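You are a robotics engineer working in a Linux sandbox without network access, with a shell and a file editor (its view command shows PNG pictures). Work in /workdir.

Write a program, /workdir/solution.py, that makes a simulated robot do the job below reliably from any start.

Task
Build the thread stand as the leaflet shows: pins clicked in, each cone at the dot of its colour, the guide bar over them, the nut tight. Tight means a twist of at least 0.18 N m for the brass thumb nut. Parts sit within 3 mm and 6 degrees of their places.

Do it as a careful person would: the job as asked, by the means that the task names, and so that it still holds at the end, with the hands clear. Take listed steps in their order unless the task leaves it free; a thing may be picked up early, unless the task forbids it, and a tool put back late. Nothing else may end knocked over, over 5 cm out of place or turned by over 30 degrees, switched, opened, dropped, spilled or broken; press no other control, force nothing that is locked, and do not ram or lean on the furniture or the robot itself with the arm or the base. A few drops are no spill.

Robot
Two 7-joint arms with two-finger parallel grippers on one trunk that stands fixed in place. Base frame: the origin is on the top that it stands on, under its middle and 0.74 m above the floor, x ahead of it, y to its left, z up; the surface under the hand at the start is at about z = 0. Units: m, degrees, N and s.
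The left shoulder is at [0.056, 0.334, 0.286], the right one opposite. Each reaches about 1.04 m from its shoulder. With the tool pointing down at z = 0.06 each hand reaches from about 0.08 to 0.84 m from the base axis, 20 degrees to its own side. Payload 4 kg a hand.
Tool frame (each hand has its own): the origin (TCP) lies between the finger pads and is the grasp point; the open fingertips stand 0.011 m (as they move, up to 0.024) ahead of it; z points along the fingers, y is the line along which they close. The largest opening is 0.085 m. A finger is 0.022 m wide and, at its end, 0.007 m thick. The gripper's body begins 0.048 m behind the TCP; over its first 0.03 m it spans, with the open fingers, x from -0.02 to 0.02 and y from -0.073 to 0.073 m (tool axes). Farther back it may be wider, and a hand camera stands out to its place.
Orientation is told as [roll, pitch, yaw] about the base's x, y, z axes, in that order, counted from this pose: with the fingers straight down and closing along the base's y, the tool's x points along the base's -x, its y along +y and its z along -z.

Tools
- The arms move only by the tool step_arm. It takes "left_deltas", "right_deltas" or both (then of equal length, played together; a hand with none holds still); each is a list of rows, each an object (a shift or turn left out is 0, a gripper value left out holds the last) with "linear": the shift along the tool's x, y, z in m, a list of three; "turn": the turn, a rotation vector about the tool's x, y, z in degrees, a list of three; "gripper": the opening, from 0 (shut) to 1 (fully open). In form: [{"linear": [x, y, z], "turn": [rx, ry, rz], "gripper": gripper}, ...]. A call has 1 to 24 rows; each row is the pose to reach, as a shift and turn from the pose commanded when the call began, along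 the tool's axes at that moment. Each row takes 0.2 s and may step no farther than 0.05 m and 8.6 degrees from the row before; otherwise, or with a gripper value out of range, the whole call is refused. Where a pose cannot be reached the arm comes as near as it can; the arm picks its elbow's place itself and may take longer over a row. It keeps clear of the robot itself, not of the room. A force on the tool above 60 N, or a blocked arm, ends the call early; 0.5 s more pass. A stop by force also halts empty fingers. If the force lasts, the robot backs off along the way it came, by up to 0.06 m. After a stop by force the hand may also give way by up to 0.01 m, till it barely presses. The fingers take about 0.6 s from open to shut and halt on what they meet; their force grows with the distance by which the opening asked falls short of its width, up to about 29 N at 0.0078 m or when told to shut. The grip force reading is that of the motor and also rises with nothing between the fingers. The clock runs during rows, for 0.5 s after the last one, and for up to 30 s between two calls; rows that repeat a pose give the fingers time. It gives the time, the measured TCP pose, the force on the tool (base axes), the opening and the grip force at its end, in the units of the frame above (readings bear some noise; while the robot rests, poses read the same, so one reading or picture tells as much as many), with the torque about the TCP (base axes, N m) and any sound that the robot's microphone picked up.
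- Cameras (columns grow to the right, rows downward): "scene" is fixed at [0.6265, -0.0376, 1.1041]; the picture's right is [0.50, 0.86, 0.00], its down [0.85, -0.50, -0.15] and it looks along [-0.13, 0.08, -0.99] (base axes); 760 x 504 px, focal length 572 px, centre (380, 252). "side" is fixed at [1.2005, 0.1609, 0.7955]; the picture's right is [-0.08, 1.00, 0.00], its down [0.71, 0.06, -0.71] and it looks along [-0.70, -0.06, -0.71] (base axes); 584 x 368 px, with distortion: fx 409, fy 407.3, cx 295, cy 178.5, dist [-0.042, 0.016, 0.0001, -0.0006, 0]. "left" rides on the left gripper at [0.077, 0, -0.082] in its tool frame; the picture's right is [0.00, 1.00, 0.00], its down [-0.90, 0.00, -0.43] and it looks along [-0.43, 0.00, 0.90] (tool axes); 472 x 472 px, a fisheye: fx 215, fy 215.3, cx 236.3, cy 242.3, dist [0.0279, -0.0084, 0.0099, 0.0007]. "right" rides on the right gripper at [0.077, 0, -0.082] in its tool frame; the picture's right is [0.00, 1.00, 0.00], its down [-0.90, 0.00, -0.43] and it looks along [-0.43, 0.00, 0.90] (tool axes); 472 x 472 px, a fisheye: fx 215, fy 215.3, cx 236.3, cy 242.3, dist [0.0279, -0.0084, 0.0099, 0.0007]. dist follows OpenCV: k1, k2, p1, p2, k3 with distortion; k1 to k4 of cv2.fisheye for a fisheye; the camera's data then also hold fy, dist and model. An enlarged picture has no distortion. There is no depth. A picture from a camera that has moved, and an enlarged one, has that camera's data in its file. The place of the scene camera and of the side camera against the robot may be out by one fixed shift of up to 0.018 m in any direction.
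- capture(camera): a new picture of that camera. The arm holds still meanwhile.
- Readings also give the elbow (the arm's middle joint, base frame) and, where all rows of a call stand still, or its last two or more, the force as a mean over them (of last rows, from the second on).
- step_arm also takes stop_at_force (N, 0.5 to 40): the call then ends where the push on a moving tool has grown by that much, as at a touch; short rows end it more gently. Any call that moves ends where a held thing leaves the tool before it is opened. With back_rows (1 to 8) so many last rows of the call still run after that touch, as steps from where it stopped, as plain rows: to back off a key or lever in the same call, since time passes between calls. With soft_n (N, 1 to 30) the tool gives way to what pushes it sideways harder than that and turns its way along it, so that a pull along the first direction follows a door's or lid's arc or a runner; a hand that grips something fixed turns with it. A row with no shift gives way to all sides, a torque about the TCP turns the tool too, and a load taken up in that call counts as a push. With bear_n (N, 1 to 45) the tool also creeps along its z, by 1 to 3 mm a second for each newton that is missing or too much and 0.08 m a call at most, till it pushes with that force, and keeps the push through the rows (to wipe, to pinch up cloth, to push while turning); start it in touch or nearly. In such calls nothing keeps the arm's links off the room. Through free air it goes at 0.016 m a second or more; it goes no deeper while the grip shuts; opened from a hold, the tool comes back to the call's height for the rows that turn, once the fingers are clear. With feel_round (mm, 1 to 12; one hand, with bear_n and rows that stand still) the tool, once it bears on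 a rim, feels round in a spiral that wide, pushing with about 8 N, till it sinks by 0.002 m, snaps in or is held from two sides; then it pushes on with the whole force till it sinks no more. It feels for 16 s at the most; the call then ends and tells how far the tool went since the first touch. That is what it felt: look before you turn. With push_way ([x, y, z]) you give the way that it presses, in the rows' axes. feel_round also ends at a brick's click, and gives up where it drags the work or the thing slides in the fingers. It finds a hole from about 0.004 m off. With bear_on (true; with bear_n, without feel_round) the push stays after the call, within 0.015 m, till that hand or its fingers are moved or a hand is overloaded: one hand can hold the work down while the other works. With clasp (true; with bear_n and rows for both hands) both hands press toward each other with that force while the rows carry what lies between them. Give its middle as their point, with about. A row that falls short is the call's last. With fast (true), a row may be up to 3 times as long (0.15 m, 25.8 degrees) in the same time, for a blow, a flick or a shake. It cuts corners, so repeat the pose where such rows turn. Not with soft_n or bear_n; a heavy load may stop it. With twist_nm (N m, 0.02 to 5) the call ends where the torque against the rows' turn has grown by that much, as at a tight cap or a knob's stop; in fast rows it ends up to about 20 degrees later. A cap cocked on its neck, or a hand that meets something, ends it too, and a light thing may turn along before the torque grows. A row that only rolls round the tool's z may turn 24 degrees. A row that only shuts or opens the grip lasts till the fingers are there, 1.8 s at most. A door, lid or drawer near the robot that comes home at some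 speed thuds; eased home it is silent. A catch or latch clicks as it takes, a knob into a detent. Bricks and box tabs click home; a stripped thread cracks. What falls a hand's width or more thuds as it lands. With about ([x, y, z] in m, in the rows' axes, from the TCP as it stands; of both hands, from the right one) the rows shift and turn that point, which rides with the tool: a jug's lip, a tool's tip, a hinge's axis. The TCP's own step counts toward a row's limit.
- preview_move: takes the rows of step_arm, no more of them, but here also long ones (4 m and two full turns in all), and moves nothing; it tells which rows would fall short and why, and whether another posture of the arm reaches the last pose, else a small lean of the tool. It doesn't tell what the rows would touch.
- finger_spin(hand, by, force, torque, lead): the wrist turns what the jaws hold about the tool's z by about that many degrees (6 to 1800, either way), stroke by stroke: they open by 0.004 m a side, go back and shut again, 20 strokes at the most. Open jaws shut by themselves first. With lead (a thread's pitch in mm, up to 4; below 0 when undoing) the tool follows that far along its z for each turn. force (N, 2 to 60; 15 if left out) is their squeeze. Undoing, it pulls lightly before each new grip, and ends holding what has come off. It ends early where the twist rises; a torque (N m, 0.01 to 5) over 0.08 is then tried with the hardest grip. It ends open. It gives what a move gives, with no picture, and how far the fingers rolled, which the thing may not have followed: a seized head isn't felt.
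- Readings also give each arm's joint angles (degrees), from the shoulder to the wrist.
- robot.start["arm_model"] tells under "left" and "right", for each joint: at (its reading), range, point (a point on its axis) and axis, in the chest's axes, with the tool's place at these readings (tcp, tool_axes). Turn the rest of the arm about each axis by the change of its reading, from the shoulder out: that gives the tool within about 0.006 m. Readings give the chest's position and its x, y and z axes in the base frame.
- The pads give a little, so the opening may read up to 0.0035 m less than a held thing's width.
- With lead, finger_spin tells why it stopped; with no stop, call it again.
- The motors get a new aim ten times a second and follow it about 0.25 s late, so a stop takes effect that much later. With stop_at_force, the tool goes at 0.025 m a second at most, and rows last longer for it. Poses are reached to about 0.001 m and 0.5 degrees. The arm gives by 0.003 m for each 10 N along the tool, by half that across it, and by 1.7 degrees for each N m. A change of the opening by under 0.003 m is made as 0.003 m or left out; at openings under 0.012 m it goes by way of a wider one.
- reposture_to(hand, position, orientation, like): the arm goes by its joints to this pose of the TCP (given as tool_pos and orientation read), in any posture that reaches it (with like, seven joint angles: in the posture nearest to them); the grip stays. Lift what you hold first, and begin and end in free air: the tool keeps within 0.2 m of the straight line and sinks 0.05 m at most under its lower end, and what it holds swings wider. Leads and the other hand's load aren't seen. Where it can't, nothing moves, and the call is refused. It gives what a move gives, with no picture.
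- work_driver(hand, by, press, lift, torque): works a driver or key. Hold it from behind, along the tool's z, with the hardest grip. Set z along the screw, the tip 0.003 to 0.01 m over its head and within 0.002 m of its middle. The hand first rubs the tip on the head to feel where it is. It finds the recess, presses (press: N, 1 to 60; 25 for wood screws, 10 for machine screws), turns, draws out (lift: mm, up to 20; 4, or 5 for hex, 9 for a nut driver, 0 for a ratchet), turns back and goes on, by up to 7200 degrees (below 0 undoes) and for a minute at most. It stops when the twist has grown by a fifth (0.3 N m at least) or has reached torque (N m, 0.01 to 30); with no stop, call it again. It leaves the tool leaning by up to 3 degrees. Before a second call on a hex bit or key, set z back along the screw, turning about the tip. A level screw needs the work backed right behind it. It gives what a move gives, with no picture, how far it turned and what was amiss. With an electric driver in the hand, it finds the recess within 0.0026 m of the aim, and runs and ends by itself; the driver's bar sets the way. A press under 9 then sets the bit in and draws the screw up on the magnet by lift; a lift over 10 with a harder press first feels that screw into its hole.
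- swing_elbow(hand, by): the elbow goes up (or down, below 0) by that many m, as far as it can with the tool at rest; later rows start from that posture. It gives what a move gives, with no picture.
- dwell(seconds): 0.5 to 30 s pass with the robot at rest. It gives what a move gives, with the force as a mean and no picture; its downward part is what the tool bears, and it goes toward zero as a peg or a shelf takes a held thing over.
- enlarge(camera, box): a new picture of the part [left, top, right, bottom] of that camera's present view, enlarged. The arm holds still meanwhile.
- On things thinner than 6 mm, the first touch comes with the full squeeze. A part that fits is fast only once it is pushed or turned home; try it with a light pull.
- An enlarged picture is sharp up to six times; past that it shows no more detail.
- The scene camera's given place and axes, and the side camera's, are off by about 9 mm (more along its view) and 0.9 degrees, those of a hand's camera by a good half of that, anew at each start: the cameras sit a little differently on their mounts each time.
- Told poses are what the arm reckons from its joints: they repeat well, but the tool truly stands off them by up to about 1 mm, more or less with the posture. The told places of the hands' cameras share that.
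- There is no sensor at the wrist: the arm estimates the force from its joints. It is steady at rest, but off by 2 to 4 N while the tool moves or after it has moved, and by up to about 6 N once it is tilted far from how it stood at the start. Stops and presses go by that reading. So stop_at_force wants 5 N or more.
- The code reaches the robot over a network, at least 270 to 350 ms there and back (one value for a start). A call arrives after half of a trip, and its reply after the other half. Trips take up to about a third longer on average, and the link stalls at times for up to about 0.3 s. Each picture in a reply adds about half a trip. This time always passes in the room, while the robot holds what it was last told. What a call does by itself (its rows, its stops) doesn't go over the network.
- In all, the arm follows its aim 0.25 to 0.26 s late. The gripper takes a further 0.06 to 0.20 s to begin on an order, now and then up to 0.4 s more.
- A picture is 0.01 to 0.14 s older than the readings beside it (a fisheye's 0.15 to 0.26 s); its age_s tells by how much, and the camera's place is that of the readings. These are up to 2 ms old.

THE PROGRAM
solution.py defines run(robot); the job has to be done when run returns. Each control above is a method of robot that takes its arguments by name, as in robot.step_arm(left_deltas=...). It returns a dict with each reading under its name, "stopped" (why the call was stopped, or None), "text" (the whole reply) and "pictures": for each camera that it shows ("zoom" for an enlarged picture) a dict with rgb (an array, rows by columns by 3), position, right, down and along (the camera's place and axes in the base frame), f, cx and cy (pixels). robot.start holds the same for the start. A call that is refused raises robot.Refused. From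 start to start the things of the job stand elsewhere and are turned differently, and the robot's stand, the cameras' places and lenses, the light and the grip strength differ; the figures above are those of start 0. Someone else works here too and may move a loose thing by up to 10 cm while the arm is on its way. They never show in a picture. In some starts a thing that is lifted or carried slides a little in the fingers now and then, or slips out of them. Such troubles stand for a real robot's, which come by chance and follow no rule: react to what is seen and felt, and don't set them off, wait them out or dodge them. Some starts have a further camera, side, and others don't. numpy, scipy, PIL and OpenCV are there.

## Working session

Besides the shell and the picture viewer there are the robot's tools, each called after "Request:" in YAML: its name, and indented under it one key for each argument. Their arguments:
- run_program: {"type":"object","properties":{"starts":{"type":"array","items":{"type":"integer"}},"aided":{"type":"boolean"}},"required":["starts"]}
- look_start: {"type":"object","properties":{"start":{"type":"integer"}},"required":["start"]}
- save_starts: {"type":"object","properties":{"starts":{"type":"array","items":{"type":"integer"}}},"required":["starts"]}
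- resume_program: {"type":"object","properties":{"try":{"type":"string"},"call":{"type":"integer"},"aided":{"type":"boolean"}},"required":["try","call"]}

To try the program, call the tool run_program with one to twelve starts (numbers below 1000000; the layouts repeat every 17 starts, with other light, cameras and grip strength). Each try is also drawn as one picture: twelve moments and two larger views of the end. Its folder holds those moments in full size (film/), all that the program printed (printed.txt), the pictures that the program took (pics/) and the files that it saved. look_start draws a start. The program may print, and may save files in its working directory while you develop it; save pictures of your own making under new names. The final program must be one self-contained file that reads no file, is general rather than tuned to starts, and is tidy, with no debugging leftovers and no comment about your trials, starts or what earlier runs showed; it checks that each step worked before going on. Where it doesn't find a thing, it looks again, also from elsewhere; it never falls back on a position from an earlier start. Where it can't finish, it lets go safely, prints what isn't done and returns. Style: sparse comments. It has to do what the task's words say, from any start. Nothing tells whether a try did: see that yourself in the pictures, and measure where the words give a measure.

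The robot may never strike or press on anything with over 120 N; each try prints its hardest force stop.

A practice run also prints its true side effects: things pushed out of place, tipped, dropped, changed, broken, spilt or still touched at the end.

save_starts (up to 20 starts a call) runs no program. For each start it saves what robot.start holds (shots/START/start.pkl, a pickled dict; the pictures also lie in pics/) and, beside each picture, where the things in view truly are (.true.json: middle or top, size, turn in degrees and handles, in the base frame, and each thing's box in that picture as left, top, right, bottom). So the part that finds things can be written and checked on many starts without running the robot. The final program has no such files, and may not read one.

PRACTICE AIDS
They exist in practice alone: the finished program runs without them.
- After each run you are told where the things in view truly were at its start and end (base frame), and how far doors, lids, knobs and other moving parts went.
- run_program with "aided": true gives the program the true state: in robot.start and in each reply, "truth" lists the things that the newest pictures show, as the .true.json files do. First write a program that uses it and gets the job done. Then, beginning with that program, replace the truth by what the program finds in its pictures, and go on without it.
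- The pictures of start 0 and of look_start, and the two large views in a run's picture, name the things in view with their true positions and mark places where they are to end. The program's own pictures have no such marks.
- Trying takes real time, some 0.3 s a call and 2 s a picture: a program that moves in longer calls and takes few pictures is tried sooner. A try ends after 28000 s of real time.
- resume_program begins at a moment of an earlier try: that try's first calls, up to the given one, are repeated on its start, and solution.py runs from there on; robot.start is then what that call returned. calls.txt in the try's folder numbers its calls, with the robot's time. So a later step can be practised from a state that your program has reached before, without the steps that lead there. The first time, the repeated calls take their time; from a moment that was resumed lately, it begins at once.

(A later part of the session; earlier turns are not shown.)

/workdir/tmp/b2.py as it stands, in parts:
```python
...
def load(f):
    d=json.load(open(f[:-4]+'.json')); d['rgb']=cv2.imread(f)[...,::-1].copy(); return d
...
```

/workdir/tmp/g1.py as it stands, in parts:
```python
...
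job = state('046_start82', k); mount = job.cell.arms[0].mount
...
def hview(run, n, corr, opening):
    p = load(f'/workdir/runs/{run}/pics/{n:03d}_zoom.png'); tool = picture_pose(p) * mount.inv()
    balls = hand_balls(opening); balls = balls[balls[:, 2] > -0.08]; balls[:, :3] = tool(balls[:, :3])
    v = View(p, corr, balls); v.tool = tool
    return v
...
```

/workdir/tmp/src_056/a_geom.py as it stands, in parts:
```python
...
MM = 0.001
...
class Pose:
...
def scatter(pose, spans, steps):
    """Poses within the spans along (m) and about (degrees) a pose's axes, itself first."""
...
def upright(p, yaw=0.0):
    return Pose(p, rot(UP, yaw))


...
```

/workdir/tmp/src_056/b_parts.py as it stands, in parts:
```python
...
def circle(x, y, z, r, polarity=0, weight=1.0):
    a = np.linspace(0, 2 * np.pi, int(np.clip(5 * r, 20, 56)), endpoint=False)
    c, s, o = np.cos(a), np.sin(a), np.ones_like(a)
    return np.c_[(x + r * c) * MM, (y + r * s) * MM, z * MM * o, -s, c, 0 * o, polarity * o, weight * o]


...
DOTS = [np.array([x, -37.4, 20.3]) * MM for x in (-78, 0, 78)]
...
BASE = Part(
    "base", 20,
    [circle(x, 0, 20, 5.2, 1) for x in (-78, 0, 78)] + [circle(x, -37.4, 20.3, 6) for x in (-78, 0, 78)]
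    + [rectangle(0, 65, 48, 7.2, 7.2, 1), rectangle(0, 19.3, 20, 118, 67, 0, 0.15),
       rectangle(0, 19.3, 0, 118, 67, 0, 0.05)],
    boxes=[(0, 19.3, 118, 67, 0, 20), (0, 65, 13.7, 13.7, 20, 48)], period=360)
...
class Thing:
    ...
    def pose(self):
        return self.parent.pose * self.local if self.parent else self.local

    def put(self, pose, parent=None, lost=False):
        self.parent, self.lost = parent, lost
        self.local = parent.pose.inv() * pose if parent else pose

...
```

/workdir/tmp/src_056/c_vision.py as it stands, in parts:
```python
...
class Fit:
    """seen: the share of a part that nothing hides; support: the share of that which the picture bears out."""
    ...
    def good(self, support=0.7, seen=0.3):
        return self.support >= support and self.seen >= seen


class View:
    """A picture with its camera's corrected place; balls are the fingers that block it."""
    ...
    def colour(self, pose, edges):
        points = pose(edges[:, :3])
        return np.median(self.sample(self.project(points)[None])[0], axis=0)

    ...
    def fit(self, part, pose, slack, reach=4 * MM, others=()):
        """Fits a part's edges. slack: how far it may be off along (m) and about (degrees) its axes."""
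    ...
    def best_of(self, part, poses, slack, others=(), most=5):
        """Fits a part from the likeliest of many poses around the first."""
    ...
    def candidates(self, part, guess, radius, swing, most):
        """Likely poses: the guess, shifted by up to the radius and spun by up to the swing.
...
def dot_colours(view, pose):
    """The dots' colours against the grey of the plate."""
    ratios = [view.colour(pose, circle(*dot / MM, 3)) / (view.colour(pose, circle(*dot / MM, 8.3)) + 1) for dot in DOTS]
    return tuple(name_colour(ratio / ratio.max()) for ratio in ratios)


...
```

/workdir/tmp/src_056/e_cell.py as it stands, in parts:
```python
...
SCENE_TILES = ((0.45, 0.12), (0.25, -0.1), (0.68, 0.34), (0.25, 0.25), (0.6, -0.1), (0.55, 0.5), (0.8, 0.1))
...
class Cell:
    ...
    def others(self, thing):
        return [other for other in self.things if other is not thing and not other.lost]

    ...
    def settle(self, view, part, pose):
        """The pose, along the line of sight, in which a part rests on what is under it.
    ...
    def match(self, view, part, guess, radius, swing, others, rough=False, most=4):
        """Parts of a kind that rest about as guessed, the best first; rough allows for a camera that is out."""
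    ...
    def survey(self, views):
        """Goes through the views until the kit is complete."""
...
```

Request:
run_program:
  starts: [129,130,131,132,133,134,135,136,137,138,139,140]

```text
start 129: the program ran to its end; ended at 1023 s after 445 calls; force stops 0; side effects: none; picture: runs/056_start129/film.png
truly, at the start (base frame, m): thread stand base middle [0.374, 0.206, 0.024], turned 108.0 degrees; cone holder middle [0.687, 0.266, 0.025], turned -63.0 degrees; red thread cone middle [0.688, 0.479, 0.053], turned -152.0 degrees; cone holder middle [0.518, 0.05, 0.025], turned -36.0 degrees; yellow thread cone middle [0.529, 0.409, 0.053], turned -102.0 degrees; cone holder middle [0.789, 0.45, 0.025], turned -36.0 degrees; blue thread cone middle [0.602, 0.221, 0.053], turned 62.0 degrees; square mast middle [0.345, -0.056, 0.127], turned 63.0 degrees; thread guide bar middle [0.129, 0.11, 0.019], turned 58.0 degrees; spool pin middle [0.277, -0.187, 0.051], turned 63.0 degrees; spool pin middle [0.299, -0.145, 0.051], turned 63.0 degrees; spool pin middle [0.321, -0.103, 0.051], turned 63.0 degrees; brass thumb nut middle [0.444, 0.014, 0.008], turned 25.0 degrees; pin block middle [0.312, -0.12, 0.013], turned 63.0 degrees; black thread cone middle [0.612, 0.35, 0.053], turned 45.0 degrees; thread stand leaflet middle [0.339, 0.557, 0.133], turned 42.0 degrees
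truly, at the end (base frame, m): thread stand base middle [0.374, 0.206, 0.024], turned 108.0 degrees; cone holder middle [0.392, 0.212, 0.045], turned -94.0 degrees; red thread cone middle [0.417, 0.138, 0.078], turned 77.0 degrees; cone holder middle [0.417, 0.138, 0.045], turned -169.0 degrees; yellow thread cone middle [0.392, 0.211, 0.078], turned -34.0 degrees; cone holder middle [0.368, 0.286, 0.045], turned 38.0 degrees; blue thread cone middle [0.368, 0.285, 0.078], turned 151.0 degrees; square mast middle [0.331, 0.191, 0.143], turned -163.0 degrees; thread guide bar middle [0.36, 0.2, 0.25], turned 106.0 degrees; spool pin middle [0.417, 0.138, 0.051], turned 59.0 degrees; spool pin middle [0.392, 0.212, 0.051], turned -103.0 degrees; spool pin middle [0.367, 0.286, 0.051], turned 112.0 degrees; brass thumb nut middle [0.332, 0.191, 0.263], turned 179.0 degrees; thread stand leaflet middle [0.339, 0.557, 0.133], turned 42.0 degrees
Trouble with the pin: the pin slipped out of the fingers.
Trouble with the pin: the pin did not go in.
Trouble with the pin: the left arm has no clear route.

start 130: the program ran to its end; ended at 1018 s after 389 calls; force stops 0; side effects: none; picture: runs/056_start130/film.png
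truly, at the start (base frame, m): thread stand base middle [0.362, 0.141, 0.024], turned 41.0 degrees; cone holder middle [0.268, 0.24, 0.025], turned -13.0 degrees; red thread cone middle [0.564, 0.49, 0.053], turned -37.0 degrees; cone holder middle [0.489, 0.066, 0.025], turned 178.0 degrees; yellow thread cone middle [0.462, 0.419, 0.053], turned 4.0 degrees; cone holder middle [0.684, 0.402, 0.025], turned 114.0 degrees; blue thread cone middle [0.558, 0.214, 0.053], turned 13.0 degrees; square mast middle [0.302, -0.089, 0.127], turned 33.0 degrees; thread guide bar middle [0.116, -0.041, 0.019], turned 45.0 degrees; spool pin middle [0.178, -0.169, 0.051], turned 33.0 degrees; spool pin middle [0.218, -0.144, 0.051], turned 33.0 degrees; spool pin middle [0.257, -0.118, 0.051], turned 33.0 degrees; brass thumb nut middle [0.396, 0.013, 0.008], turned -126.0 degrees; black thread cone middle [0.541, 0.35, 0.053], turned 45.0 degrees; thread stand leaflet middle [0.32, 0.548, 0.133], turned 47.0 degrees; pin block middle [0.241, -0.128, 0.013], turned 33.0 degrees
truly, at the end (base frame, m): thread stand base middle [0.362, 0.141, 0.024], turned 41.0 degrees; cone holder middle [0.375, 0.126, 0.045], turned 148.0 degrees; red thread cone middle [0.317, 0.075, 0.078], turned 144.0 degrees; cone holder middle [0.316, 0.075, 0.045], turned 60.0 degrees; yellow thread cone middle [0.375, 0.126, 0.078], turned 5.0 degrees; cone holder middle [0.433, 0.177, 0.045], turned 17.0 degrees; blue thread cone middle [0.433, 0.178, 0.078], turned 54.0 degrees; square mast middle [0.332, 0.175, 0.143], turned 131.0 degrees; thread guide bar middle [0.352, 0.152, 0.25], turned 41.0 degrees; spool pin middle [0.316, 0.075, 0.052], turned 121.0 degrees; spool pin middle [0.375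, 0.126, 0.051], turned -178.0 degrees; spool pin middle [0.433, 0.178, 0.051], turned -180.0 degrees; brass thumb nut middle [0.332, 0.175, 0.262], turned -42.0 degrees; thread stand leaflet middle [0.32, 0.548, 0.133], turned 47.0 degrees
Trouble with the cone holder: the cone holder is not between the fingers.
Trouble with the nut: the left arm has no clear route.

start 131: the program ran to its end; ended at 856 s after 343 calls; force stops 0; side effects: none; picture: runs/056_start131/film.png
truly, at the start (base frame, m): thread stand base middle [0.399, 0.164, 0.024], turned 52.0 degrees; cone holder middle [0.564, 0.107, 0.025], turned -21.0 degrees; red thread cone middle [0.743, 0.487, 0.053], turned -156.0 degrees; cone holder middle [0.275, 0.307, 0.025], turned -48.0 degrees; yellow thread cone middle [0.459, 0.412, 0.053], turned -69.0 degrees; cone holder middle [0.682, 0.28, 0.025], turned -18.0 degrees; blue thread cone middle [0.631, 0.162, 0.053], turned 129.0 degrees; square mast middle [0.339, -0.098, 0.127], turned 34.0 degrees; thread guide bar middle [0.164, 0.059, 0.019], turned 47.0 degrees; spool pin middle [0.217, -0.18, 0.051], turned 34.0 degrees; spool pin middle [0.256, -0.154, 0.051], turned 34.0 degrees; spool pin middle [0.295, -0.127, 0.051], turned 34.0 degrees; brass thumb nut middle [0.516, 0.016, 0.008], turned 66.0 degrees; pin block middle [0.279, -0.138, 0.013], turned 34.0 degrees; black thread cone middle [0.612, 0.35, 0.053], turned 45.0 degrees; thread stand leaflet middle [0.319, 0.564, 0.133], turned 45.0 degrees
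truly, at the end (base frame, m): thread stand base middle [0.399, 0.164, 0.024], turned 52.0 degrees; cone holder middle [0.415, 0.153, 0.045], turned -50.0 degrees; red thread cone middle [0.365, 0.091, 0.078], turned -65.0 degrees; cone holder middle [0.366, 0.091, 0.045], turned -76.0 degrees; yellow thread cone middle [0.415, 0.152, 0.078], turned -37.0 degrees; cone holder middle [0.463, 0.214, 0.045], turned -67.0 degrees; blue thread cone middle [0.462, 0.214, 0.078], turned 141.0 degrees; square mast middle [0.363, 0.193, 0.143], turned 140.0 degrees; thread guide bar middle [0.386, 0.173, 0.25], turned 50.0 degrees; spool pin middle [0.366, 0.091, 0.052], turned 152.0 degrees; spool pin middle [0.414, 0.153, 0.051], turned -168.0 degrees; spool pin middle [0.463, 0.214, 0.051], turned 170.0 degrees; brass thumb nut middle [0.364, 0.193, 0.262], turned -178.0 degrees; thread stand leaflet middle [0.319, 0.564, 0.133], turned 45.0 degrees

start 132: the program ran to its end; ended at 1070 s after 432 calls; force stops 0; side effects: none; picture: runs/056_start132/film.png
truly, at the start (base frame, m): thread stand base middle [0.411, 0.148, 0.024], turned 45.0 degrees; cone holder middle [0.274, 0.221, 0.025], turned -65.0 degrees; red thread cone middle [0.708, 0.53, 0.053], turned -59.0 degrees; cone holder middle [0.698, 0.409, 0.025], turned 146.0 degrees; yellow thread cone middle [0.488, 0.361, 0.053], turned -73.0 degrees; cone holder middle [0.682, 0.255, 0.025], turned -42.0 degrees; blue thread cone middle [0.56, 0.281, 0.053], turned -62.0 degrees; square mast middle [0.307, -0.067, 0.127], turned 61.0 degrees; thread guide bar middle [0.133, 0.125, 0.019], turned 13.0 degrees; spool pin middle [0.236, -0.195, 0.051], turned 61.0 degrees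; spool pin middle [0.259, -0.154, 0.051], turned 61.0 degrees; spool pin middle [0.282, -0.113, 0.051], turned 61.0 degrees; brass thumb nut middle [0.519, 0.08, 0.008], turned -27.0 degrees; black thread cone middle [0.612, 0.35, 0.053], turned 45.0 degrees; thread stand leaflet middle [0.355, 0.541, 0.133], turned 50.0 degrees; pin block middle [0.273, -0.13, 0.013], turned 61.0 degrees
truly, at the end (base frame, m): thread stand base middle [0.411, 0.148, 0.024], turned 45.0 degrees; cone holder middle [0.274, 0.221, 0.025], turned -65.0 degrees; red thread cone middle [0.708, 0.53, 0.053], turned -59.0 degrees; cone holder middle [0.698, 0.409, 0.025], turned 146.0 degrees; yellow thread cone middle [0.488, 0.361, 0.053], turned -73.0 degrees; cone holder middle [0.682, 0.255, 0.025], turned -42.0 degrees; blue thread cone middle [0.56, 0.281, 0.053], turned -62.0 degrees; square mast middle [0.307, -0.067, 0.127], turned 61.0 degrees; thread guide bar middle [0.133, 0.125, 0.019], turned 13.0 degrees; spool pin middle [0.236, -0.195, 0.051], turned 61.0 degrees; spool pin middle [0.259, -0.154, 0.051], turned 61.0 degrees; spool pin middle [0.282, -0.113, 0.051], turned 61.0 degrees; brass thumb nut middle [0.519, 0.08, 0.008], turned -27.0 degrees; thread stand leaflet middle [0.355, 0.541, 0.133], turned 50.0 degrees
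Trouble with the pin: too few views of the base.
Trouble with the pin: too few views of the base.
Trouble with the pin: too few views of the base.
Trouble with the pin: too few views of the base.
Trouble with the pin: too few views of the base.
Trouble with the pin: too few views of the base.
Trouble with the pin: too few views of the base.
Trouble with the pin: too few views of the base.
Trouble with the pin: too few views of the base.
Trouble with the pin: too few views of the base.
Trouble with the pin: too few views of the base.
Trouble with the pin: too few views of the base.
Not finished: the pin could not be fitted.
Not done: pin, pin, pin, cone holder, cone holder, cone holder, red cone, yellow cone, blue cone, mast, guide bar, nut

start 133: the program ran to its end; ended at 816 s after 313 calls; force stops 0; side effects: none; picture: runs/056_start133/film.png
truly, at the start (base frame, m): thread stand base middle [0.335, 0.125, 0.024], turned -36.0 degrees; cone holder middle [0.369, 0.274, 0.025], turned 138.0 degrees; red thread cone middle [0.664, 0.448, 0.053], turned -11.0 degrees; cone holder middle [0.729, 0.261, 0.025], turned 141.0 degrees; yellow thread cone middle [0.529, 0.398, 0.053], turned 16.0 degrees; cone holder middle [0.784, 0.383, 0.025], turned 155.0 degrees; blue thread cone middle [0.52, 0.279, 0.053], turned 48.0 degrees; square mast middle [0.328, -0.068, 0.127], turned 60.0 degrees; thread guide bar middle [0.184, -0.042, 0.019], turned 43.0 degrees; spool pin middle [0.253, -0.195, 0.051], turned 60.0 degrees; spool pin middle [0.277, -0.154, 0.051], turned 60.0 degrees; spool pin middle [0.301, -0.114, 0.051], turned 60.0 degrees; brass thumb nut middle [0.449, -0.052, 0.008], turned 43.0 degrees; black thread cone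 middle [0.612, 0.35, 0.053], turned 45.0 degrees; pin block middle [0.291, -0.13, 0.013], turned 60.0 degrees; wooden rest middle [0.19, -0.047, 0.007], turned 43.0 degrees
truly, at the end (base frame, m): thread stand base middle [0.335, 0.125, 0.024], turned -36.0 degrees; cone holder middle [0.324, 0.109, 0.045], turned 162.0 degrees; red thread cone middle [0.261, 0.155, 0.078], turned 53.0 degrees; cone holder middle [0.261, 0.156, 0.045], turned -123.0 degrees; yellow thread cone middle [0.324, 0.109, 0.078], turned -80.0 degrees; cone holder middle [0.388, 0.064, 0.045], turned -164.0 degrees; blue thread cone middle [0.387, 0.063, 0.078], turned 12.0 degrees; square mast middle [0.362, 0.162, 0.143], turned 53.0 degrees; thread guide bar middle [0.343, 0.137, 0.25], turned -38.0 degrees; spool pin middle [0.261, 0.155, 0.052], turned -156.0 degrees; spool pin middle [0.324, 0.109, 0.051], turned 104.0 degrees; spool pin middle [0.387, 0.064, 0.052], turned 25.0 degrees; brass thumb nut middle [0.361, 0.161, 0.263], turned 30.0 degrees; thread stand leaflet middle [0.339, 0.568, 0.133], turned 38.0 degrees
Trouble with the cone holder: the cone holder slipped out of the fingers.

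start 134: the program ran to its end; ended at 952 s after 359 calls; force stops 0; side effects: none; picture: runs/056_start134/film.png
truly, at the start (base frame, m): thread stand base middle [0.384, 0.2, 0.024], turned -72.0 degrees; cone holder middle [0.465, 0.008, 0.025], turned 119.0 degrees; red thread cone middle [0.724, 0.428, 0.053], turned -23.0 degrees; cone holder middle [0.788, 0.328, 0.025], turned -106.0 degrees; yellow thread cone middle [0.439, 0.384, 0.053], turned 171.0 degrees; cone holder middle [0.609, 0.463, 0.025], turned -40.0 degrees; blue thread cone middle [0.581, 0.239, 0.053], turned 21.0 degrees; square mast middle [0.381, -0.069, 0.127], turned 55.0 degrees; thread guide bar middle [0.191, -0.032, 0.019], turned 65.0 degrees; spool pin middle [0.296, -0.188, 0.051], turned 55.0 degrees; spool pin middle [0.323, -0.15, 0.051], turned 55.0 degrees; spool pin middle [0.351, -0.112, 0.051], turned 55.0 degrees; brass thumb nut middle [0.566, 0.072, 0.008], turned 141.0 degrees; black thread cone middle [0.612, 0.35, 0.053], turned 45.0 degrees; pin block middle [0.34, -0.127, 0.013], turned 55.0 degrees; thread stand leaflet middle [0.287, 0.509, 0.133], turned 40.0 degrees
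truly, at the end (base frame, m): thread stand base middle [0.384, 0.2, 0.024], turned -72.0 degrees; cone holder middle [0.342, 0.268, 0.045], turned 90.0 degrees; red thread cone middle [0.342, 0.268, 0.078], turned 89.0 degrees; cone holder middle [0.365, 0.194, 0.045], turned 11.0 degrees; yellow thread cone middle [0.366, 0.194, 0.078], turned 144.0 degrees; cone holder middle [0.389, 0.12, 0.045], turned 170.0 degrees; blue thread cone middle [0.389, 0.121, 0.078], turned -92.0 degrees; square mast middle [0.427, 0.214, 0.143], turned 17.0 degrees; thread guide bar middle [0.397, 0.205, 0.25], turned -74.0 degrees; spool pin middle [0.342, 0.268, 0.051], turned 168.0 degrees; spool pin middle [0.365, 0.194, 0.051], turned -127.0 degrees; spool pin middle [0.389, 0.12, 0.051], turned 71.0 degrees; brass thumb nut middle [0.426, 0.214, 0.263], turned 133.0 degrees; thread stand leaflet middle [0.287, 0.509, 0.133], turned 40.0 degrees
Trouble with the cone holder: the cone holder slipped out of the fingers.
Trouble with the cone holder: the cone holder slipped out of the fingers.
Trouble with the yellow cone: the yellow cone jammed.

start 135: the program ran to its end; ended at 844 s after 340 calls; force stops 0; side effects: none; picture: runs/056_start135/film.png
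truly, at the start (base frame, m): thread stand base middle [0.519, 0.063, 0.024], turned 132.0 degrees; cone holder middle [0.748, 0.2, 0.025], turned -109.0 degrees; red thread cone middle [0.597, 0.427, 0.053], turned -180.0 degrees; cone holder middle [0.786, 0.361, 0.025], turned -128.0 degrees; yellow thread cone middle [0.554, 0.34, 0.053], turned -49.0 degrees; cone holder middle [0.428, 0.317, 0.025], turned -174.0 degrees; blue thread cone middle [0.612, 0.244, 0.053], turned -138.0 degrees; square mast middle [0.377, -0.101, 0.127], turned 32.0 degrees; thread guide bar middle [0.237, 0.053, 0.019], turned 38.0 degrees; spool pin middle [0.252, -0.178, 0.051], turned 32.0 degrees; spool pin middle [0.292, -0.154, 0.051], turned 32.0 degrees; spool pin middle [0.332, -0.129, 0.051], turned 32.0 degrees; brass thumb nut middle [0.489, -0.063, 0.008], turned 98.0 degrees; black thread cone middle [0.647, 0.315, 0.053], turned 45.0 degrees; pin block middle [0.316, -0.139, 0.013], turned 32.0 degrees; thread stand leaflet middle [0.387, 0.535, 0.133], turned 53.0 degrees
truly, at the end (base frame, m): thread stand base middle [0.519, 0.063, 0.024], turned 132.0 degrees; cone holder middle [0.534, 0.076, 0.045], turned 23.0 degrees; red thread cone middle [0.586, 0.017, 0.078], turned 132.0 degrees; cone holder middle [0.482, 0.133, 0.045], turned 124.0 degrees; yellow thread cone middle [0.534, 0.076, 0.078], turned 142.0 degrees; cone holder middle [0.586, 0.018, 0.045], turned -84.0 degrees; blue thread cone middle [0.482, 0.134, 0.078], turned -26.0 degrees; square mast middle [0.485, 0.032, 0.143], turned -140.0 degrees; thread guide bar middle [0.508, 0.051, 0.25], turned 129.0 degrees; spool pin middle [0.586, 0.018, 0.051], turned -128.0 degrees; spool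 pin middle [0.534, 0.076, 0.051], turned -88.0 degrees; spool pin middle [0.482, 0.134, 0.051], turned -129.0 degrees; brass thumb nut middle [0.485, 0.032, 0.262], turned -47.0 degrees; thread stand leaflet middle [0.387, 0.535, 0.133], turned 53.0 degrees

start 136: the program ran to its end; ended at 908 s after 353 calls; force stops 0; side effects: none; picture: runs/056_start136/film.png
truly, at the start (base frame, m): thread stand base middle [0.371, 0.191, 0.024], turned 160.0 degrees; cone holder middle [0.467, -0.033, 0.025], turned -41.0 degrees; red thread cone middle [0.694, 0.425, 0.053], turned 64.0 degrees; cone holder middle [0.687, 0.234, 0.025], turned 174.0 degrees; yellow thread cone middle [0.424, 0.378, 0.053], turned 50.0 degrees; cone holder middle [0.791, 0.291, 0.025], turned 64.0 degrees; blue thread cone middle [0.536, 0.278, 0.053], turned 39.0 degrees; square mast middle [0.363, -0.12, 0.127], turned 40.0 degrees; thread guide bar middle [0.224, -0.007, 0.019], turned 55.0 degrees; spool pin middle [0.25, -0.215, 0.051], turned 40.0 degrees; spool pin middle [0.286, -0.185, 0.051], turned 40.0 degrees; spool pin middle [0.322, -0.154, 0.051], turned 40.0 degrees; brass thumb nut middle [0.414, -0.073, 0.008], turned -39.0 degrees; black thread cone middle [0.612, 0.35, 0.053], turned 45.0 degrees; pin block middle [0.308, -0.167, 0.013], turned 40.0 degrees; thread stand leaflet middle [0.345, 0.538, 0.133], turned 42.0 degrees
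truly, at the end (base frame, m): thread stand base middle [0.371, 0.191, 0.024], turned 160.0 degrees; cone holder middle [0.451, 0.183, 0.045], turned -101.0 degrees; red thread cone middle [0.451, 0.183, 0.078], turned 84.0 degrees; cone holder middle [0.378, 0.209, 0.045], turned -166.0 degrees; yellow thread cone middle [0.378, 0.21, 0.078], turned 71.0 degrees; cone holder middle [0.304, 0.235, 0.045], turned 174.0 degrees; blue thread cone middle [0.306, 0.236, 0.078], turned 141.0 degrees; square mast middle [0.356, 0.148, 0.143], turned -111.0 degrees; thread guide bar middle [0.367, 0.175, 0.25], turned 158.0 degrees; spool pin middle [0.451, 0.182, 0.051], turned 40.0 degrees; spool pin middle [0.378, 0.209, 0.051], turned -60.0 degrees; spool pin middle [0.304, 0.235, 0.051], turned 144.0 degrees; brass thumb nut middle [0.356, 0.148, 0.262], turned -175.0 degrees; thread stand leaflet middle [0.345, 0.538, 0.133], turned 42.0 degrees
Trouble with the blue cone: the blue cone jammed.

start 137: the program ran to its end; ended at 903 s after 358 calls; force stops 0; side effects: none; picture: runs/056_start137/film.png
truly, at the start (base frame, m): thread stand base middle [0.389, 0.134, 0.024], turned 84.0 degrees; cone holder middle [0.463, 0.331, 0.025], turned 140.0 degrees; red thread cone middle [0.74, 0.349, 0.053], turned 170.0 degrees; cone holder middle [0.637, 0.154, 0.025], turned -40.0 degrees; yellow thread cone middle [0.518, 0.406, 0.053], turned 102.0 degrees; cone holder middle [0.766, 0.234, 0.025], turned -13.0 degrees; blue thread cone middle [0.552, 0.233, 0.053], turned 32.0 degrees; square mast middle [0.377, -0.115, 0.127], turned 49.0 degrees; thread guide bar middle [0.228, -0.069, 0.019], turned 63.0 degrees; spool pin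 middle [0.281, -0.226, 0.051], turned 49.0 degrees; spool pin middle [0.311, -0.191, 0.051], turned 49.0 degrees; spool pin middle [0.342, -0.155, 0.051], turned 49.0 degrees; brass thumb nut middle [0.45, -0.043, 0.008], turned 149.0 degrees; thread stand leaflet middle [0.391, 0.544, 0.133], turned 49.0 degrees; pin block middle [0.33, -0.169, 0.013], turned 49.0 degrees; black thread cone middle [0.647, 0.315, 0.053], turned 45.0 degrees
truly, at the end (base frame, m): thread stand base middle [0.389, 0.134, 0.024], turned 84.0 degrees; cone holder middle [0.408, 0.132, 0.045], turned 84.0 degrees; red thread cone middle [0.4, 0.055, 0.078], turned -25.0 degrees; cone holder middle [0.415, 0.21, 0.045], turned -35.0 degrees; yellow thread cone middle [0.408, 0.133, 0.078], turned -74.0 degrees; cone holder middle [0.4, 0.055, 0.045], turned 71.0 degrees; blue thread cone middle [0.416, 0.209, 0.078], turned 97.0 degrees; square mast middle [0.343, 0.139, 0.143], turned 174.0 degrees; thread guide bar middle [0.373, 0.135, 0.25], turned 83.0 degrees; spool pin middle [0.4, 0.055, 0.051], turned -156.0 degrees; spool pin middle [0.407, 0.132, 0.051], turned -136.0 degrees; spool pin middle [0.415, 0.21, 0.051], turned -137.0 degrees; brass thumb nut middle [0.343, 0.139, 0.262], turned -100.0 degrees; thread stand leaflet middle [0.391, 0.544, 0.133], turned 49.0 degrees

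start 138: the program ran to its end; ended at 876 s after 347 calls; force stops 0; side effects: none; picture: runs/056_start138/film.png
truly, at the start (base frame, m): thread stand base middle [0.325, 0.105, 0.024], turned 54.0 degrees; cone holder middle [0.618, 0.068, 0.025], turned 175.0 degrees; red thread cone middle [0.747, 0.415, 0.053], turned -89.0 degrees; cone holder middle [0.841, 0.362, 0.025], turned 17.0 degrees; yellow thread cone middle [0.499, 0.266, 0.053], turned -73.0 degrees; cone holder middle [0.673, 0.221, 0.025], turned 99.0 degrees; blue thread cone middle [0.54, 0.011, 0.053], turned 141.0 degrees; square mast middle [0.418, -0.099, 0.127], turned 33.0 degrees; thread guide bar middle [0.129, -0.071, 0.019], turned 46.0 degrees; spool pin middle [0.295, -0.179, 0.051], turned 33.0 degrees; spool pin middle [0.334, -0.154, 0.051], turned 33.0 degrees; spool pin middle [0.374, -0.128, 0.051], turned 33.0 degrees; brass thumb nut middle [0.488, -0.041, 0.008], turned 140.0 degrees; pin block middle [0.358, -0.139, 0.013], turned 33.0 degrees; thread stand leaflet middle [0.364, 0.5, 0.133], turned 42.0 degrees; black thread cone middle [0.612, 0.279, 0.053], turned 45.0 degrees
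truly, at the end (base frame, m): thread stand base middle [0.325, 0.105, 0.024], turned 54.0 degrees; cone holder middle [0.34, 0.093, 0.045], turned -73.0 degrees; red thread cone middle [0.296, 0.03, 0.078], turned 85.0 degrees; cone holder middle [0.386, 0.157, 0.045], turned -129.0 degrees; yellow thread cone middle [0.341, 0.093, 0.078], turned 105.0 degrees; cone holder middle [0.295, 0.03, 0.045], turned -87.0 degrees; blue thread cone middle [0.386, 0.156, 0.078], turned 171.0 degrees; square mast middle [0.288, 0.131, 0.143], turned 144.0 degrees; thread guide bar middle [0.312, 0.114, 0.25], turned 54.0 degrees; spool pin middle [0.295, 0.03, 0.052], turned -6.0 degrees; spool pin middle [0.34, 0.094, 0.051], turned -6.0 degrees; spool pin middle [0.386, 0.157, 0.051], turned 115.0 degrees; brass thumb nut middle [0.288, 0.131, 0.262], turned -82.0 degrees; thread stand leaflet middle [0.364, 0.5, 0.133], turned 42.0 degrees

start 139: the program ran to its end; ended at 842 s after 318 calls; force stops 0; side effects: none; picture: runs/056_start139/film.png
truly, at the start (base frame, m): thread stand base middle [0.402, 0.132, 0.024], turned -108.0 degrees; cone holder middle [0.558, 0.017, 0.025], turned 90.0 degrees; red thread cone middle [0.65, 0.493, 0.053], turned -15.0 degrees; cone holder middle [0.491, 0.476, 0.025], turned 52.0 degrees; yellow thread cone middle [0.419, 0.39, 0.053], turned -100.0 degrees; cone holder middle [0.759, 0.406, 0.025], turned 77.0 degrees; blue thread cone middle [0.539, 0.3, 0.053], turned 125.0 degrees; square mast middle [0.319, -0.063, 0.127], turned 61.0 degrees; thread guide bar middle [0.137, -0.038, 0.019], turned 54.0 degrees; spool pin middle [0.248, -0.192, 0.051], turned 61.0 degrees; spool pin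 middle [0.271, -0.151, 0.051], turned 61.0 degrees; spool pin middle [0.294, -0.11, 0.051], turned 61.0 degrees; brass thumb nut middle [0.439, -0.047, 0.008], turned -108.0 degrees; black thread cone middle [0.612, 0.35, 0.053], turned 45.0 degrees; thread stand leaflet middle [0.292, 0.5, 0.133], turned 45.0 degrees; pin block middle [0.284, -0.126, 0.013], turned 61.0 degrees
truly, at the end (base frame, m): thread stand base middle [0.402, 0.132, 0.024], turned -108.0 degrees; cone holder middle [0.408, 0.212, 0.045], turned 180.0 degrees; red thread cone middle [0.408, 0.211, 0.078], turned 98.0 degrees; cone holder middle [0.36, 0.063, 0.045], turned -170.0 degrees; yellow thread cone middle [0.384, 0.137, 0.078], turned -168.0 degrees; cone holder middle [0.384, 0.138, 0.045], turned -131.0 degrees; blue thread cone middle [0.36, 0.064, 0.078], turned -23.0 degrees; square mast middle [0.444, 0.119, 0.143], turned -108.0 degrees; thread guide bar middle [0.415, 0.129, 0.25], turned -109.0 degrees; spool pin middle [0.407, 0.212, 0.051], turned 52.0 degrees; spool pin middle [0.384, 0.138, 0.051], turned 33.0 degrees; spool pin middle [0.36, 0.064, 0.051], turned -127.0 degrees; brass thumb nut middle [0.443, 0.119, 0.263], turned -117.0 degrees; thread stand leaflet middle [0.293, 0.5, 0.133], turned 46.0 degrees

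start 140: the program ran to its end; ended at 856 s after 334 calls; force stops 0; side effects: none; picture: runs/056_start140/film.png
truly, at the start (base frame, m): thread stand base middle [0.342, 0.156, 0.024], turned 164.0 degrees; cone holder middle [0.683, 0.293, 0.025], turned 162.0 degrees; red thread cone middle [0.757, 0.418, 0.053], turned 63.0 degrees; cone holder middle [0.729, 0.215, 0.025], turned 37.0 degrees; yellow thread cone middle [0.496, 0.428, 0.053], turned -68.0 degrees; cone holder middle [0.609, 0.459, 0.025], turned 171.0 degrees; blue thread cone middle [0.578, 0.183, 0.053], turned -15.0 degrees; square mast middle [0.379, -0.077, 0.127], turned 48.0 degrees; thread guide bar middle [0.195, -0.04, 0.019], turned 32.0 degrees; spool pin middle [0.28, -0.186, 0.051], turned 48.0 degrees; spool pin middle [0.312, -0.151, 0.051], turned 48.0 degrees; spool pin middle [0.343, -0.116, 0.051], turned 48.0 degrees; brass thumb nut middle [0.556, 0.076, 0.008], turned 129.0 degrees; pin block middle [0.33, -0.13, 0.013], turned 48.0 degrees; thread stand leaflet middle [0.423, 0.589, 0.133], turned 49.0 degrees; black thread cone middle [0.612, 0.35, 0.053], turned 45.0 degrees
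truly, at the end (base frame, m): thread stand base middle [0.342, 0.156, 0.024], turned 164.0 degrees; cone holder middle [0.423, 0.152, 0.045], turned 91.0 degrees; red thread cone middle [0.424, 0.152, 0.078], turned 147.0 degrees; cone holder middle [0.348, 0.174, 0.045], turned 120.0 degrees; yellow thread cone middle [0.349, 0.175, 0.078], turned 176.0 degrees; cone holder middle [0.273, 0.195, 0.045], turned 16.0 degrees; blue thread cone middle [0.273, 0.195, 0.078], turned 128.0 degrees; square mast middle [0.33, 0.111, 0.143], turned -108.0 degrees; thread guide bar middle [0.339, 0.14, 0.25], turned 161.0 degrees; spool pin middle [0.422, 0.152, 0.051], turned -76.0 degrees; spool pin middle [0.347, 0.174, 0.051], turned -56.0 degrees; spool pin middle [0.273, 0.195, 0.052], turned 144.0 degrees; brass thumb nut middle [0.33, 0.111, 0.262], turned -22.0 degrees; thread stand leaflet middle [0.423, 0.589, 0.133], turned 49.0 degrees
```

```bash
cd /workdir && sed -n '/def calibrate/,$p' src/e_cell.py; P=runs/056_start132/pics; ls $P | grep png | head -24 | tr '\n' ' '; python dev/mont.py tmp/m.png 4 360 $(ls $P/*_zoom.png | head -12)
```

```text
    def calibrate(self, arm):
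        """Finds how the hand's camera truly sits, from views of the base."""
        base, first = self.base, self.base.pose
        centre = base.pose([0, 0.014, PLATE_TOP])
        outward = centre[:2] - arm.kin.shoulder[:2]
        spot = arm.kin.shoulder[:2] + unit(outward) * np.clip(np.linalg.norm(outward), 0.36, 0.58)
        bearing = arm.bearing(spot)
        poses = [tool_pose([*spot, 0.29], bearing + turn) for turn in (180, 290)]
        poses += [tool_pose([*spot, 0.185], bearing + turn) for turn in (300, 180, 60)]
        poses += [tool_pose([*spot, 0.29], bearing + 70)]
        poses += [arm.aim(centre + rot(UP, bearing) @ [along, 0, 0], 0.33, bearing + turn, 22)
                  for along, turn in ((-0.06, 110), (0.07, 150))]
        sights = []
        for pose in poses:
            lifted = [pose.raised(rise) for rise in (0, 0.04, 0.08, 0.14)]
            lifted = [pose for pose in lifted if arm.margin(pose) > 4 and arm.clearance([pose], FULL_OPEN)[0] > 0.03]
            if not lifted:
                continue
            arm.travel(lifted[0], FULL_OPEN)
            view = arm.look(base.pose(BASE_MARKS), 0.02 if sights else 0.045)
            fits = self.match(view, BASE, base.pose, 0.045, 6, self.others(base), True, 2)
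            if fits and fits[0].good():
                fit = view.fit(BASE, fits[0].seen_at, [0.01] * 3 + [2] * 3, 1.5 * MM, self.others(base))
                sights.append((view, view.project(fit.pose(BASE_MARKS))))
                base.put(upright([*fit.pose.p[:2], 0], fit.pose.yaw))
                if view.free(fit.pose(DOTS), Thing(BASE, fit.pose), self.others(base)).all():
                    self.dot_votes.append(dot_colours(view, fit.pose))
        if len(sights) < 5:
            self.seek(base)
            raise Trouble("too few views of the base")

        def misses(x):
            marks = upright(x[6:9], math.degrees(x[9]))(BASE_MARKS)
            slips = x[10:].reshape(-1, 6)
            rows = [(lens(view.picture, view.told.nudged(x[:6] + slip).inv()(marks)) - pixels).ravel() / 0.1
                    for (view, pixels), slip in zip(sights, slips)]
            return np.concatenate([*rows, (slips / ([0.2 * MM] * 3 + [0.0005] * 3)).ravel(), x[:6] / 0.01, [x[8] / MM]])

        guess = np.r_[arm.correction, base.pose.p, math.radians(base.pose.yaw), np.zeros(6 * len(sights))]
        x = least_squares(misses, guess, x_scale=1e-3).x
        if abs(x[10:].reshape(-1, 6)[:, :3]).max() > 1.2 * MM:
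            raise Trouble("the views of the base disagree")
        base.put(upright(x[6:9], math.degrees(x[9])))
        if not any(other.calibrated for other in self.arms):
            shift = np.r_[(base.pose.p - first.p)[:2], 0]
            self.scene.camera = self.scene.camera.moved(shift)
            for thing in self.others(base):
                if thing.parent is None:
                    thing.put(thing.pose.moved(shift))
            self.note_ground()
        arm.correction, arm.calibrated, self.berth = x[:6], True, 0.035
000_left.png 000_right.png 000_scene.png 000_side.png 006_zoom.png 007_zoom.png 009_zoom.png 015_zoom.png 018_zoom.png 020_zoom.png 025_zoom.png 030_zoom.png 033_zoom.png 035_zoom.png 038_zoom.png 040_zoom.png 048_zoom.png 053_zoom.png 055_zoom.png 058_zoom.png 063_zoom.png 065_zoom.png 068_zoom.png 070_zoom.png 
```

View /workdir/tmp/m.png

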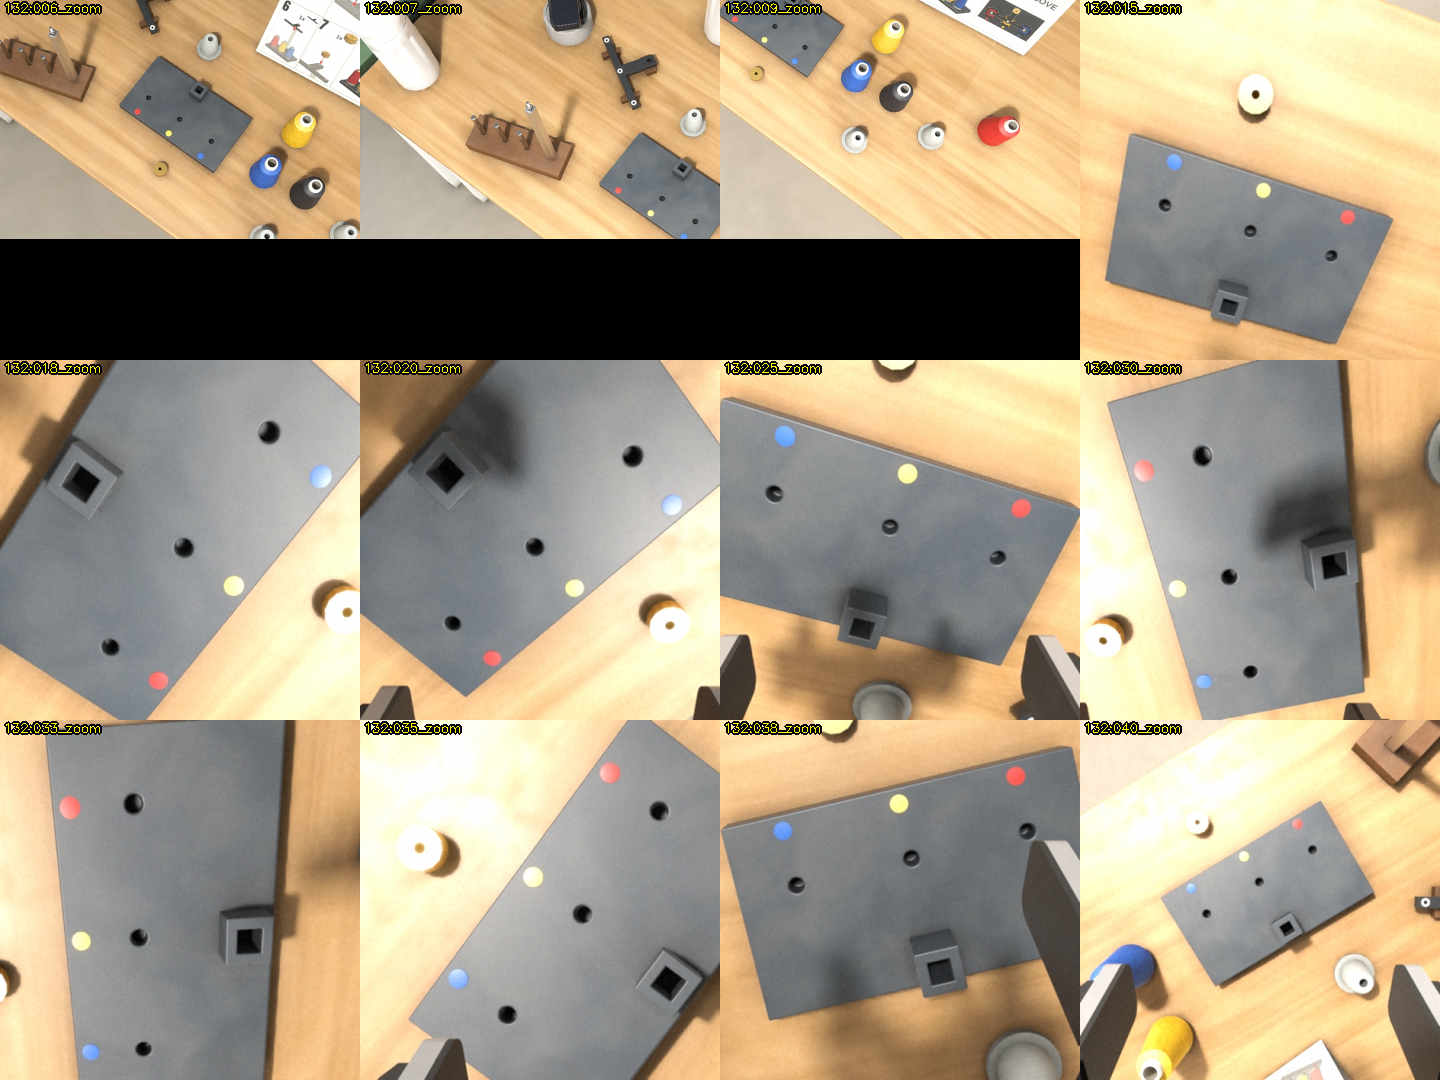

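```bash
cd /workdir && cat > tmp/h4.py <<'EOF'
exec(open('/workdir/tmp/g1.py').read())
run='056_start132'
base = upright([0.411,0.148,0], 45) * Pose([0, -0.0193, 0])
for n in (6,15,18,20,25,30,33,35,38,40):
    v = View(load(f'/workdir/runs/{run}/pics/{n:03d}_zoom.png'))
    f = v.best_of(BASE, scatter(base, [18*MM, 18*MM, 12*MM, 0, 0, 1], [1.5*MM, 1.5*MM, 4*MM, 1, 1, 1]), [0.01]*3 + [2]*3)
    f = v.fit(BASE, f.pose, [0.01]*3 + [2]*3, 1.5*MM)
    ins = [v.colour(f.pose, circle(*d/MM, 3)) for d in DOTS]; outs = [v.colour(f.pose, circle(*d/MM, 8.3)) for d in DOTS]
    print(n, round(f.support,2), dot_colours(v, f.pose), [f"{i.astype(int)}/{o.astype(int)} {np.ptp((i/(o+1))/(i/(o+1)).max()):.2f}" for i,o in zip(ins,outs)])
EOF
python tmp/h4.py; grep -n "dot_colours\|name_colour\|dot_votes" src/*.py
```

```text
6 0.3 ('black', 'black', 'black') ['[37 40 41]/[ 97 103 107] 0.01', '[38 40 41]/[ 96 102 106] 0.02', '[45 47 48]/[108 112 114] 0.02']
15 0.98 ('red', 'yellow', 'blue') ['[254 111 106]/[131 133 138] 0.60', '[254 254 177]/[143 143 143] 0.31', '[116 171 253]/[141 143 147] 0.52']
18 0.8 ('red', 'black', 'blue') ['[253 124 119]/[142 145 150] 0.56', '[254 254 203]/[171 172 171] 0.20', '[189 220 254]/[189 189 189] 0.26']
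20 0.81 ('red', 'black', 'black') ['[254 114 111]/[132 135 140] 0.59', '[254 254 200]/[170 171 169] 0.21', '[214 235 254]/[204 201 199] 0.17']
25 0.98 ('red', 'yellow', 'blue') ['[254 110 106]/[129 133 138] 0.61', '[254 254 179]/[142 144 144] 0.30', '[115 176 254]/[141 143 145] 0.53']
30 0.92 ('red', 'black', 'blue') ['[254 177 171]/[185 184 183] 0.32', '[254 254 219]/[187 185 183] 0.13', '[141 191 254]/[162 163 165] 0.44']
33 0.91 ('red', 'yellow', 'blue') ['[254 143 136]/[156 155 155] 0.46', '[254 253 188]/[160 159 157] 0.25', '[129 173 254]/[146 147 148] 0.49']
35 0.8 ('red', 'black', 'blue') ['[254 157 149]/[166 164 164] 0.41', '[254 254 227]/[190 187 184] 0.09', '[162 198 254]/[174 173 172] 0.37']
38 0.98 ('red', 'yellow', 'blue') ['[254 101  93]/[120 121 125] 0.64', '[253 253 162]/[131 130 130] 0.36', '[105 158 252]/[128 130 133] 0.57']
40 1.0 ('red', 'black', 'blue') ['[253 150 144]/[173 166 166] 0.41', '[254 253 217]/[185 183 176] 0.11', '[165 208 254]/[179 180 186] 0.32']
src/c_vision.py:266:def name_colour(shares):
src/c_vision.py:274:    return name_colour(view.colour(pose, circle(0, 0, 91, 16.5)) / (view.colour(pose, circle(0, 0, 105, 9.6)) + 1))
src/c_vision.py:277:def dot_colours(view, pose):
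src/c_vision.py:280:    return tuple(name_colour(ratio / ratio.max()) for ratio in ratios)
src/c_vision.py:311:        return len(set(dot_colours(view, pose)) - {"black"}) >= 2
src/e_cell.py:18:        self.dot_votes, self.mirages = [], []
src/e_cell.py:340:                    self.dot_votes.append(dot_colours(view, fit.pose))
src/f_job.py:658:        readings = [dots for dots in cell.dot_votes if len(set(dots) - {"black"}) == len(DOTS)]
```

```bash
cd /workdir && cat > tmp/h5.py <<'EOF'
exec(open('/workdir/tmp/g1.py').read())
run='056_start132'
cell = job.cell; cell.things = []
def views():
    for n, (x, y) in zip((6, 7, 9), SCENE_TILES):
        yield View(load(f'/workdir/runs/{run}/pics/{n:03d}_zoom.png')), np.r_[x, y, 0.03], 0.36
cell.survey(views())
for t in cell.things: print(t, (t.pose.p/MM).round(), round(t.pose.yaw))
base = cell.base
for n in (15,18,20,25,30,33,35,38):
    v = hview(run, n, np.zeros(6), 0.085)
    c = v.candidates(BASE, base.pose, 0.045, 6, 2)
    raw = [v.fit(BASE, cell.settle(v, BASE, f.pose), [5*MM,5*MM,0.01,1,1,3], 4*MM, cell.others(base)) for f in c + [Fit(base.pose)]]
    fits = cell.match(v, BASE, base.pose, 0.045, 6, cell.others(base), True, 2)
    print(n, [(round(f.support,2), round(f.seen,2), dot_colours(v, f.pose), (f.pose.p/MM).round().tolist()) for f in raw[:2]], '->', [(round(f.support,2), round(f.seen,2)) for f in fits])
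    if fits and fits[0].good():
        fit = v.fit(BASE, fits[0].seen_at, [0.01] * 3 + [2] * 3, 1.5 * MM, cell.others(base))
        base.put(upright([*fit.pose.p[:2], 0], fit.pose.yaw))
EOF
python tmp/h5.py; grep -c "" runs/056_start132/calls.txt; sed -n 1,75p runs/056_start132/calls.txt | awk '{printf "%s:%s ", $1, $4}'
```

```text
base [446. 120.   0.] 46
black cone [632. 341.   0.] 0
blue cone [580. 269.   0.] 0
yellow cone [507. 350.   0.] 0
cone holder [705. 246.   0.] 0
cone holder [293. 207.   0.] 0
nut [542.  66.   0.] 0
guide bar [146. 137.  14.] 14
pin block [ 297. -148.    0.] 62
pin [ 261. -214.    6.] 62
pin [ 284. -172.    6.] 62
pin [ 306. -131.    6.] 62
mast [331. -84.   4.] 62
red cone [728. 525.   0.] 0
cone holder [720. 402.   0.] 0
15 [(np.float64(0.38), np.float64(0.98), ('red', 'yellow', 'blue'), [421.0, 136.0, -11.0]), (np.float64(0.98), np.float64(0.98), ('red', 'yellow', 'blue'), [417.0, 137.0, -19.0])] -> [(np.float64(0.98), np.float64(0.98))]
18 [(np.float64(0.45), np.float64(0.93), ('red', 'black', 'black'), [428.0, 128.0, -11.0]), (np.float64(0.1), np.float64(0.86), ('black', 'black', 'black'), [404.0, 111.0, -0.0])] -> []
20 [(np.float64(0.31), np.float64(0.93), ('red', 'black', 'black'), [431.0, 133.0, -4.0]), (np.float64(0.28), np.float64(0.93), ('black', 'black', 'black'), [422.0, 129.0, 1.0])] -> []
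25 [(np.float64(0.27), np.float64(0.95), ('red', 'black', 'black'), [427.0, 138.0, -1.0]), (np.float64(0.2), np.float64(0.95), ('black', 'yellow', 'blue'), [418.0, 132.0, -4.0])] -> []
30 [(np.float64(0.25), np.float64(0.95), ('blue', 'black', 'blue'), [425.0, 131.0, -1.0]), (np.float64(0.25), np.float64(0.94), ('black', 'black', 'black'), [431.0, 139.0, -0.0])] -> []
33 [(np.float64(0.91), np.float64(0.94), ('red', 'yellow', 'blue'), [430.0, 141.0, -18.0]), (np.float64(0.22), np.float64(0.93), ('red', 'black', 'black'), [430.0, 141.0, 2.0])] -> [(np.float64(0.91), np.float64(0.94))]
35 [(np.float64(0.19), np.float64(0.93), ('red', 'black', 'black'), [423.0, 140.0, 4.0]), (np.float64(0.17), np.float64(0.93), ('black', 'black', 'blue'), [417.0, 134.0, -3.0])] -> []
38 [(np.float64(0.18), np.float64(0.95), ('black', 'black', 'blue'), [424.0, 127.0, 3.0]), (np.float64(0.28), np.float64(0.95), ('red', 'yellow', 'black'), [430.0, 132.0, -7.0])] -> []
432
1:step_arm 2:reposture_to 3:reposture_to 4:enlarge 5:enlarge 6:enlarge 7:step_arm 8:swing_elbow 9:step_arm 10:enlarge 11:step_arm 12:enlarge 13:step_arm 14:enlarge 15:step_arm 16:swing_elbow 17:step_arm 18:enlarge 19:step_arm 20:swing_elbow 21:step_arm 22:enlarge 23:step_arm 24:enlarge 25:step_arm 26:enlarge 27:step_arm 28:enlarge 29:step_arm 30:enlarge 31:step_arm 32:reposture_to 33:step_arm 34:swing_elbow 35:step_arm 36:enlarge 37:step_arm 38:swing_elbow 39:step_arm 40:enlarge 41:step_arm 42:enlarge 43:step_arm 44:enlarge 45:step_arm 46:swing_elbow 47:step_arm 48:enlarge 49:step_arm 50:enlarge 51:step_arm 52:enlarge 53:step_arm 54:enlarge 55:step_arm 56:step_arm 57:enlarge 58:enlarge 59:step_arm 60:reposture_to 61:step_arm 62:swing_elbow 63:step_arm 64:enlarge 65:step_arm 66:enlarge 67:step_arm 68:enlarge 69:step_arm 70:swing_elbow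 71:step_arm 72:enlarge 73:step_arm 74:swing_elbow 75:step_arm 
```

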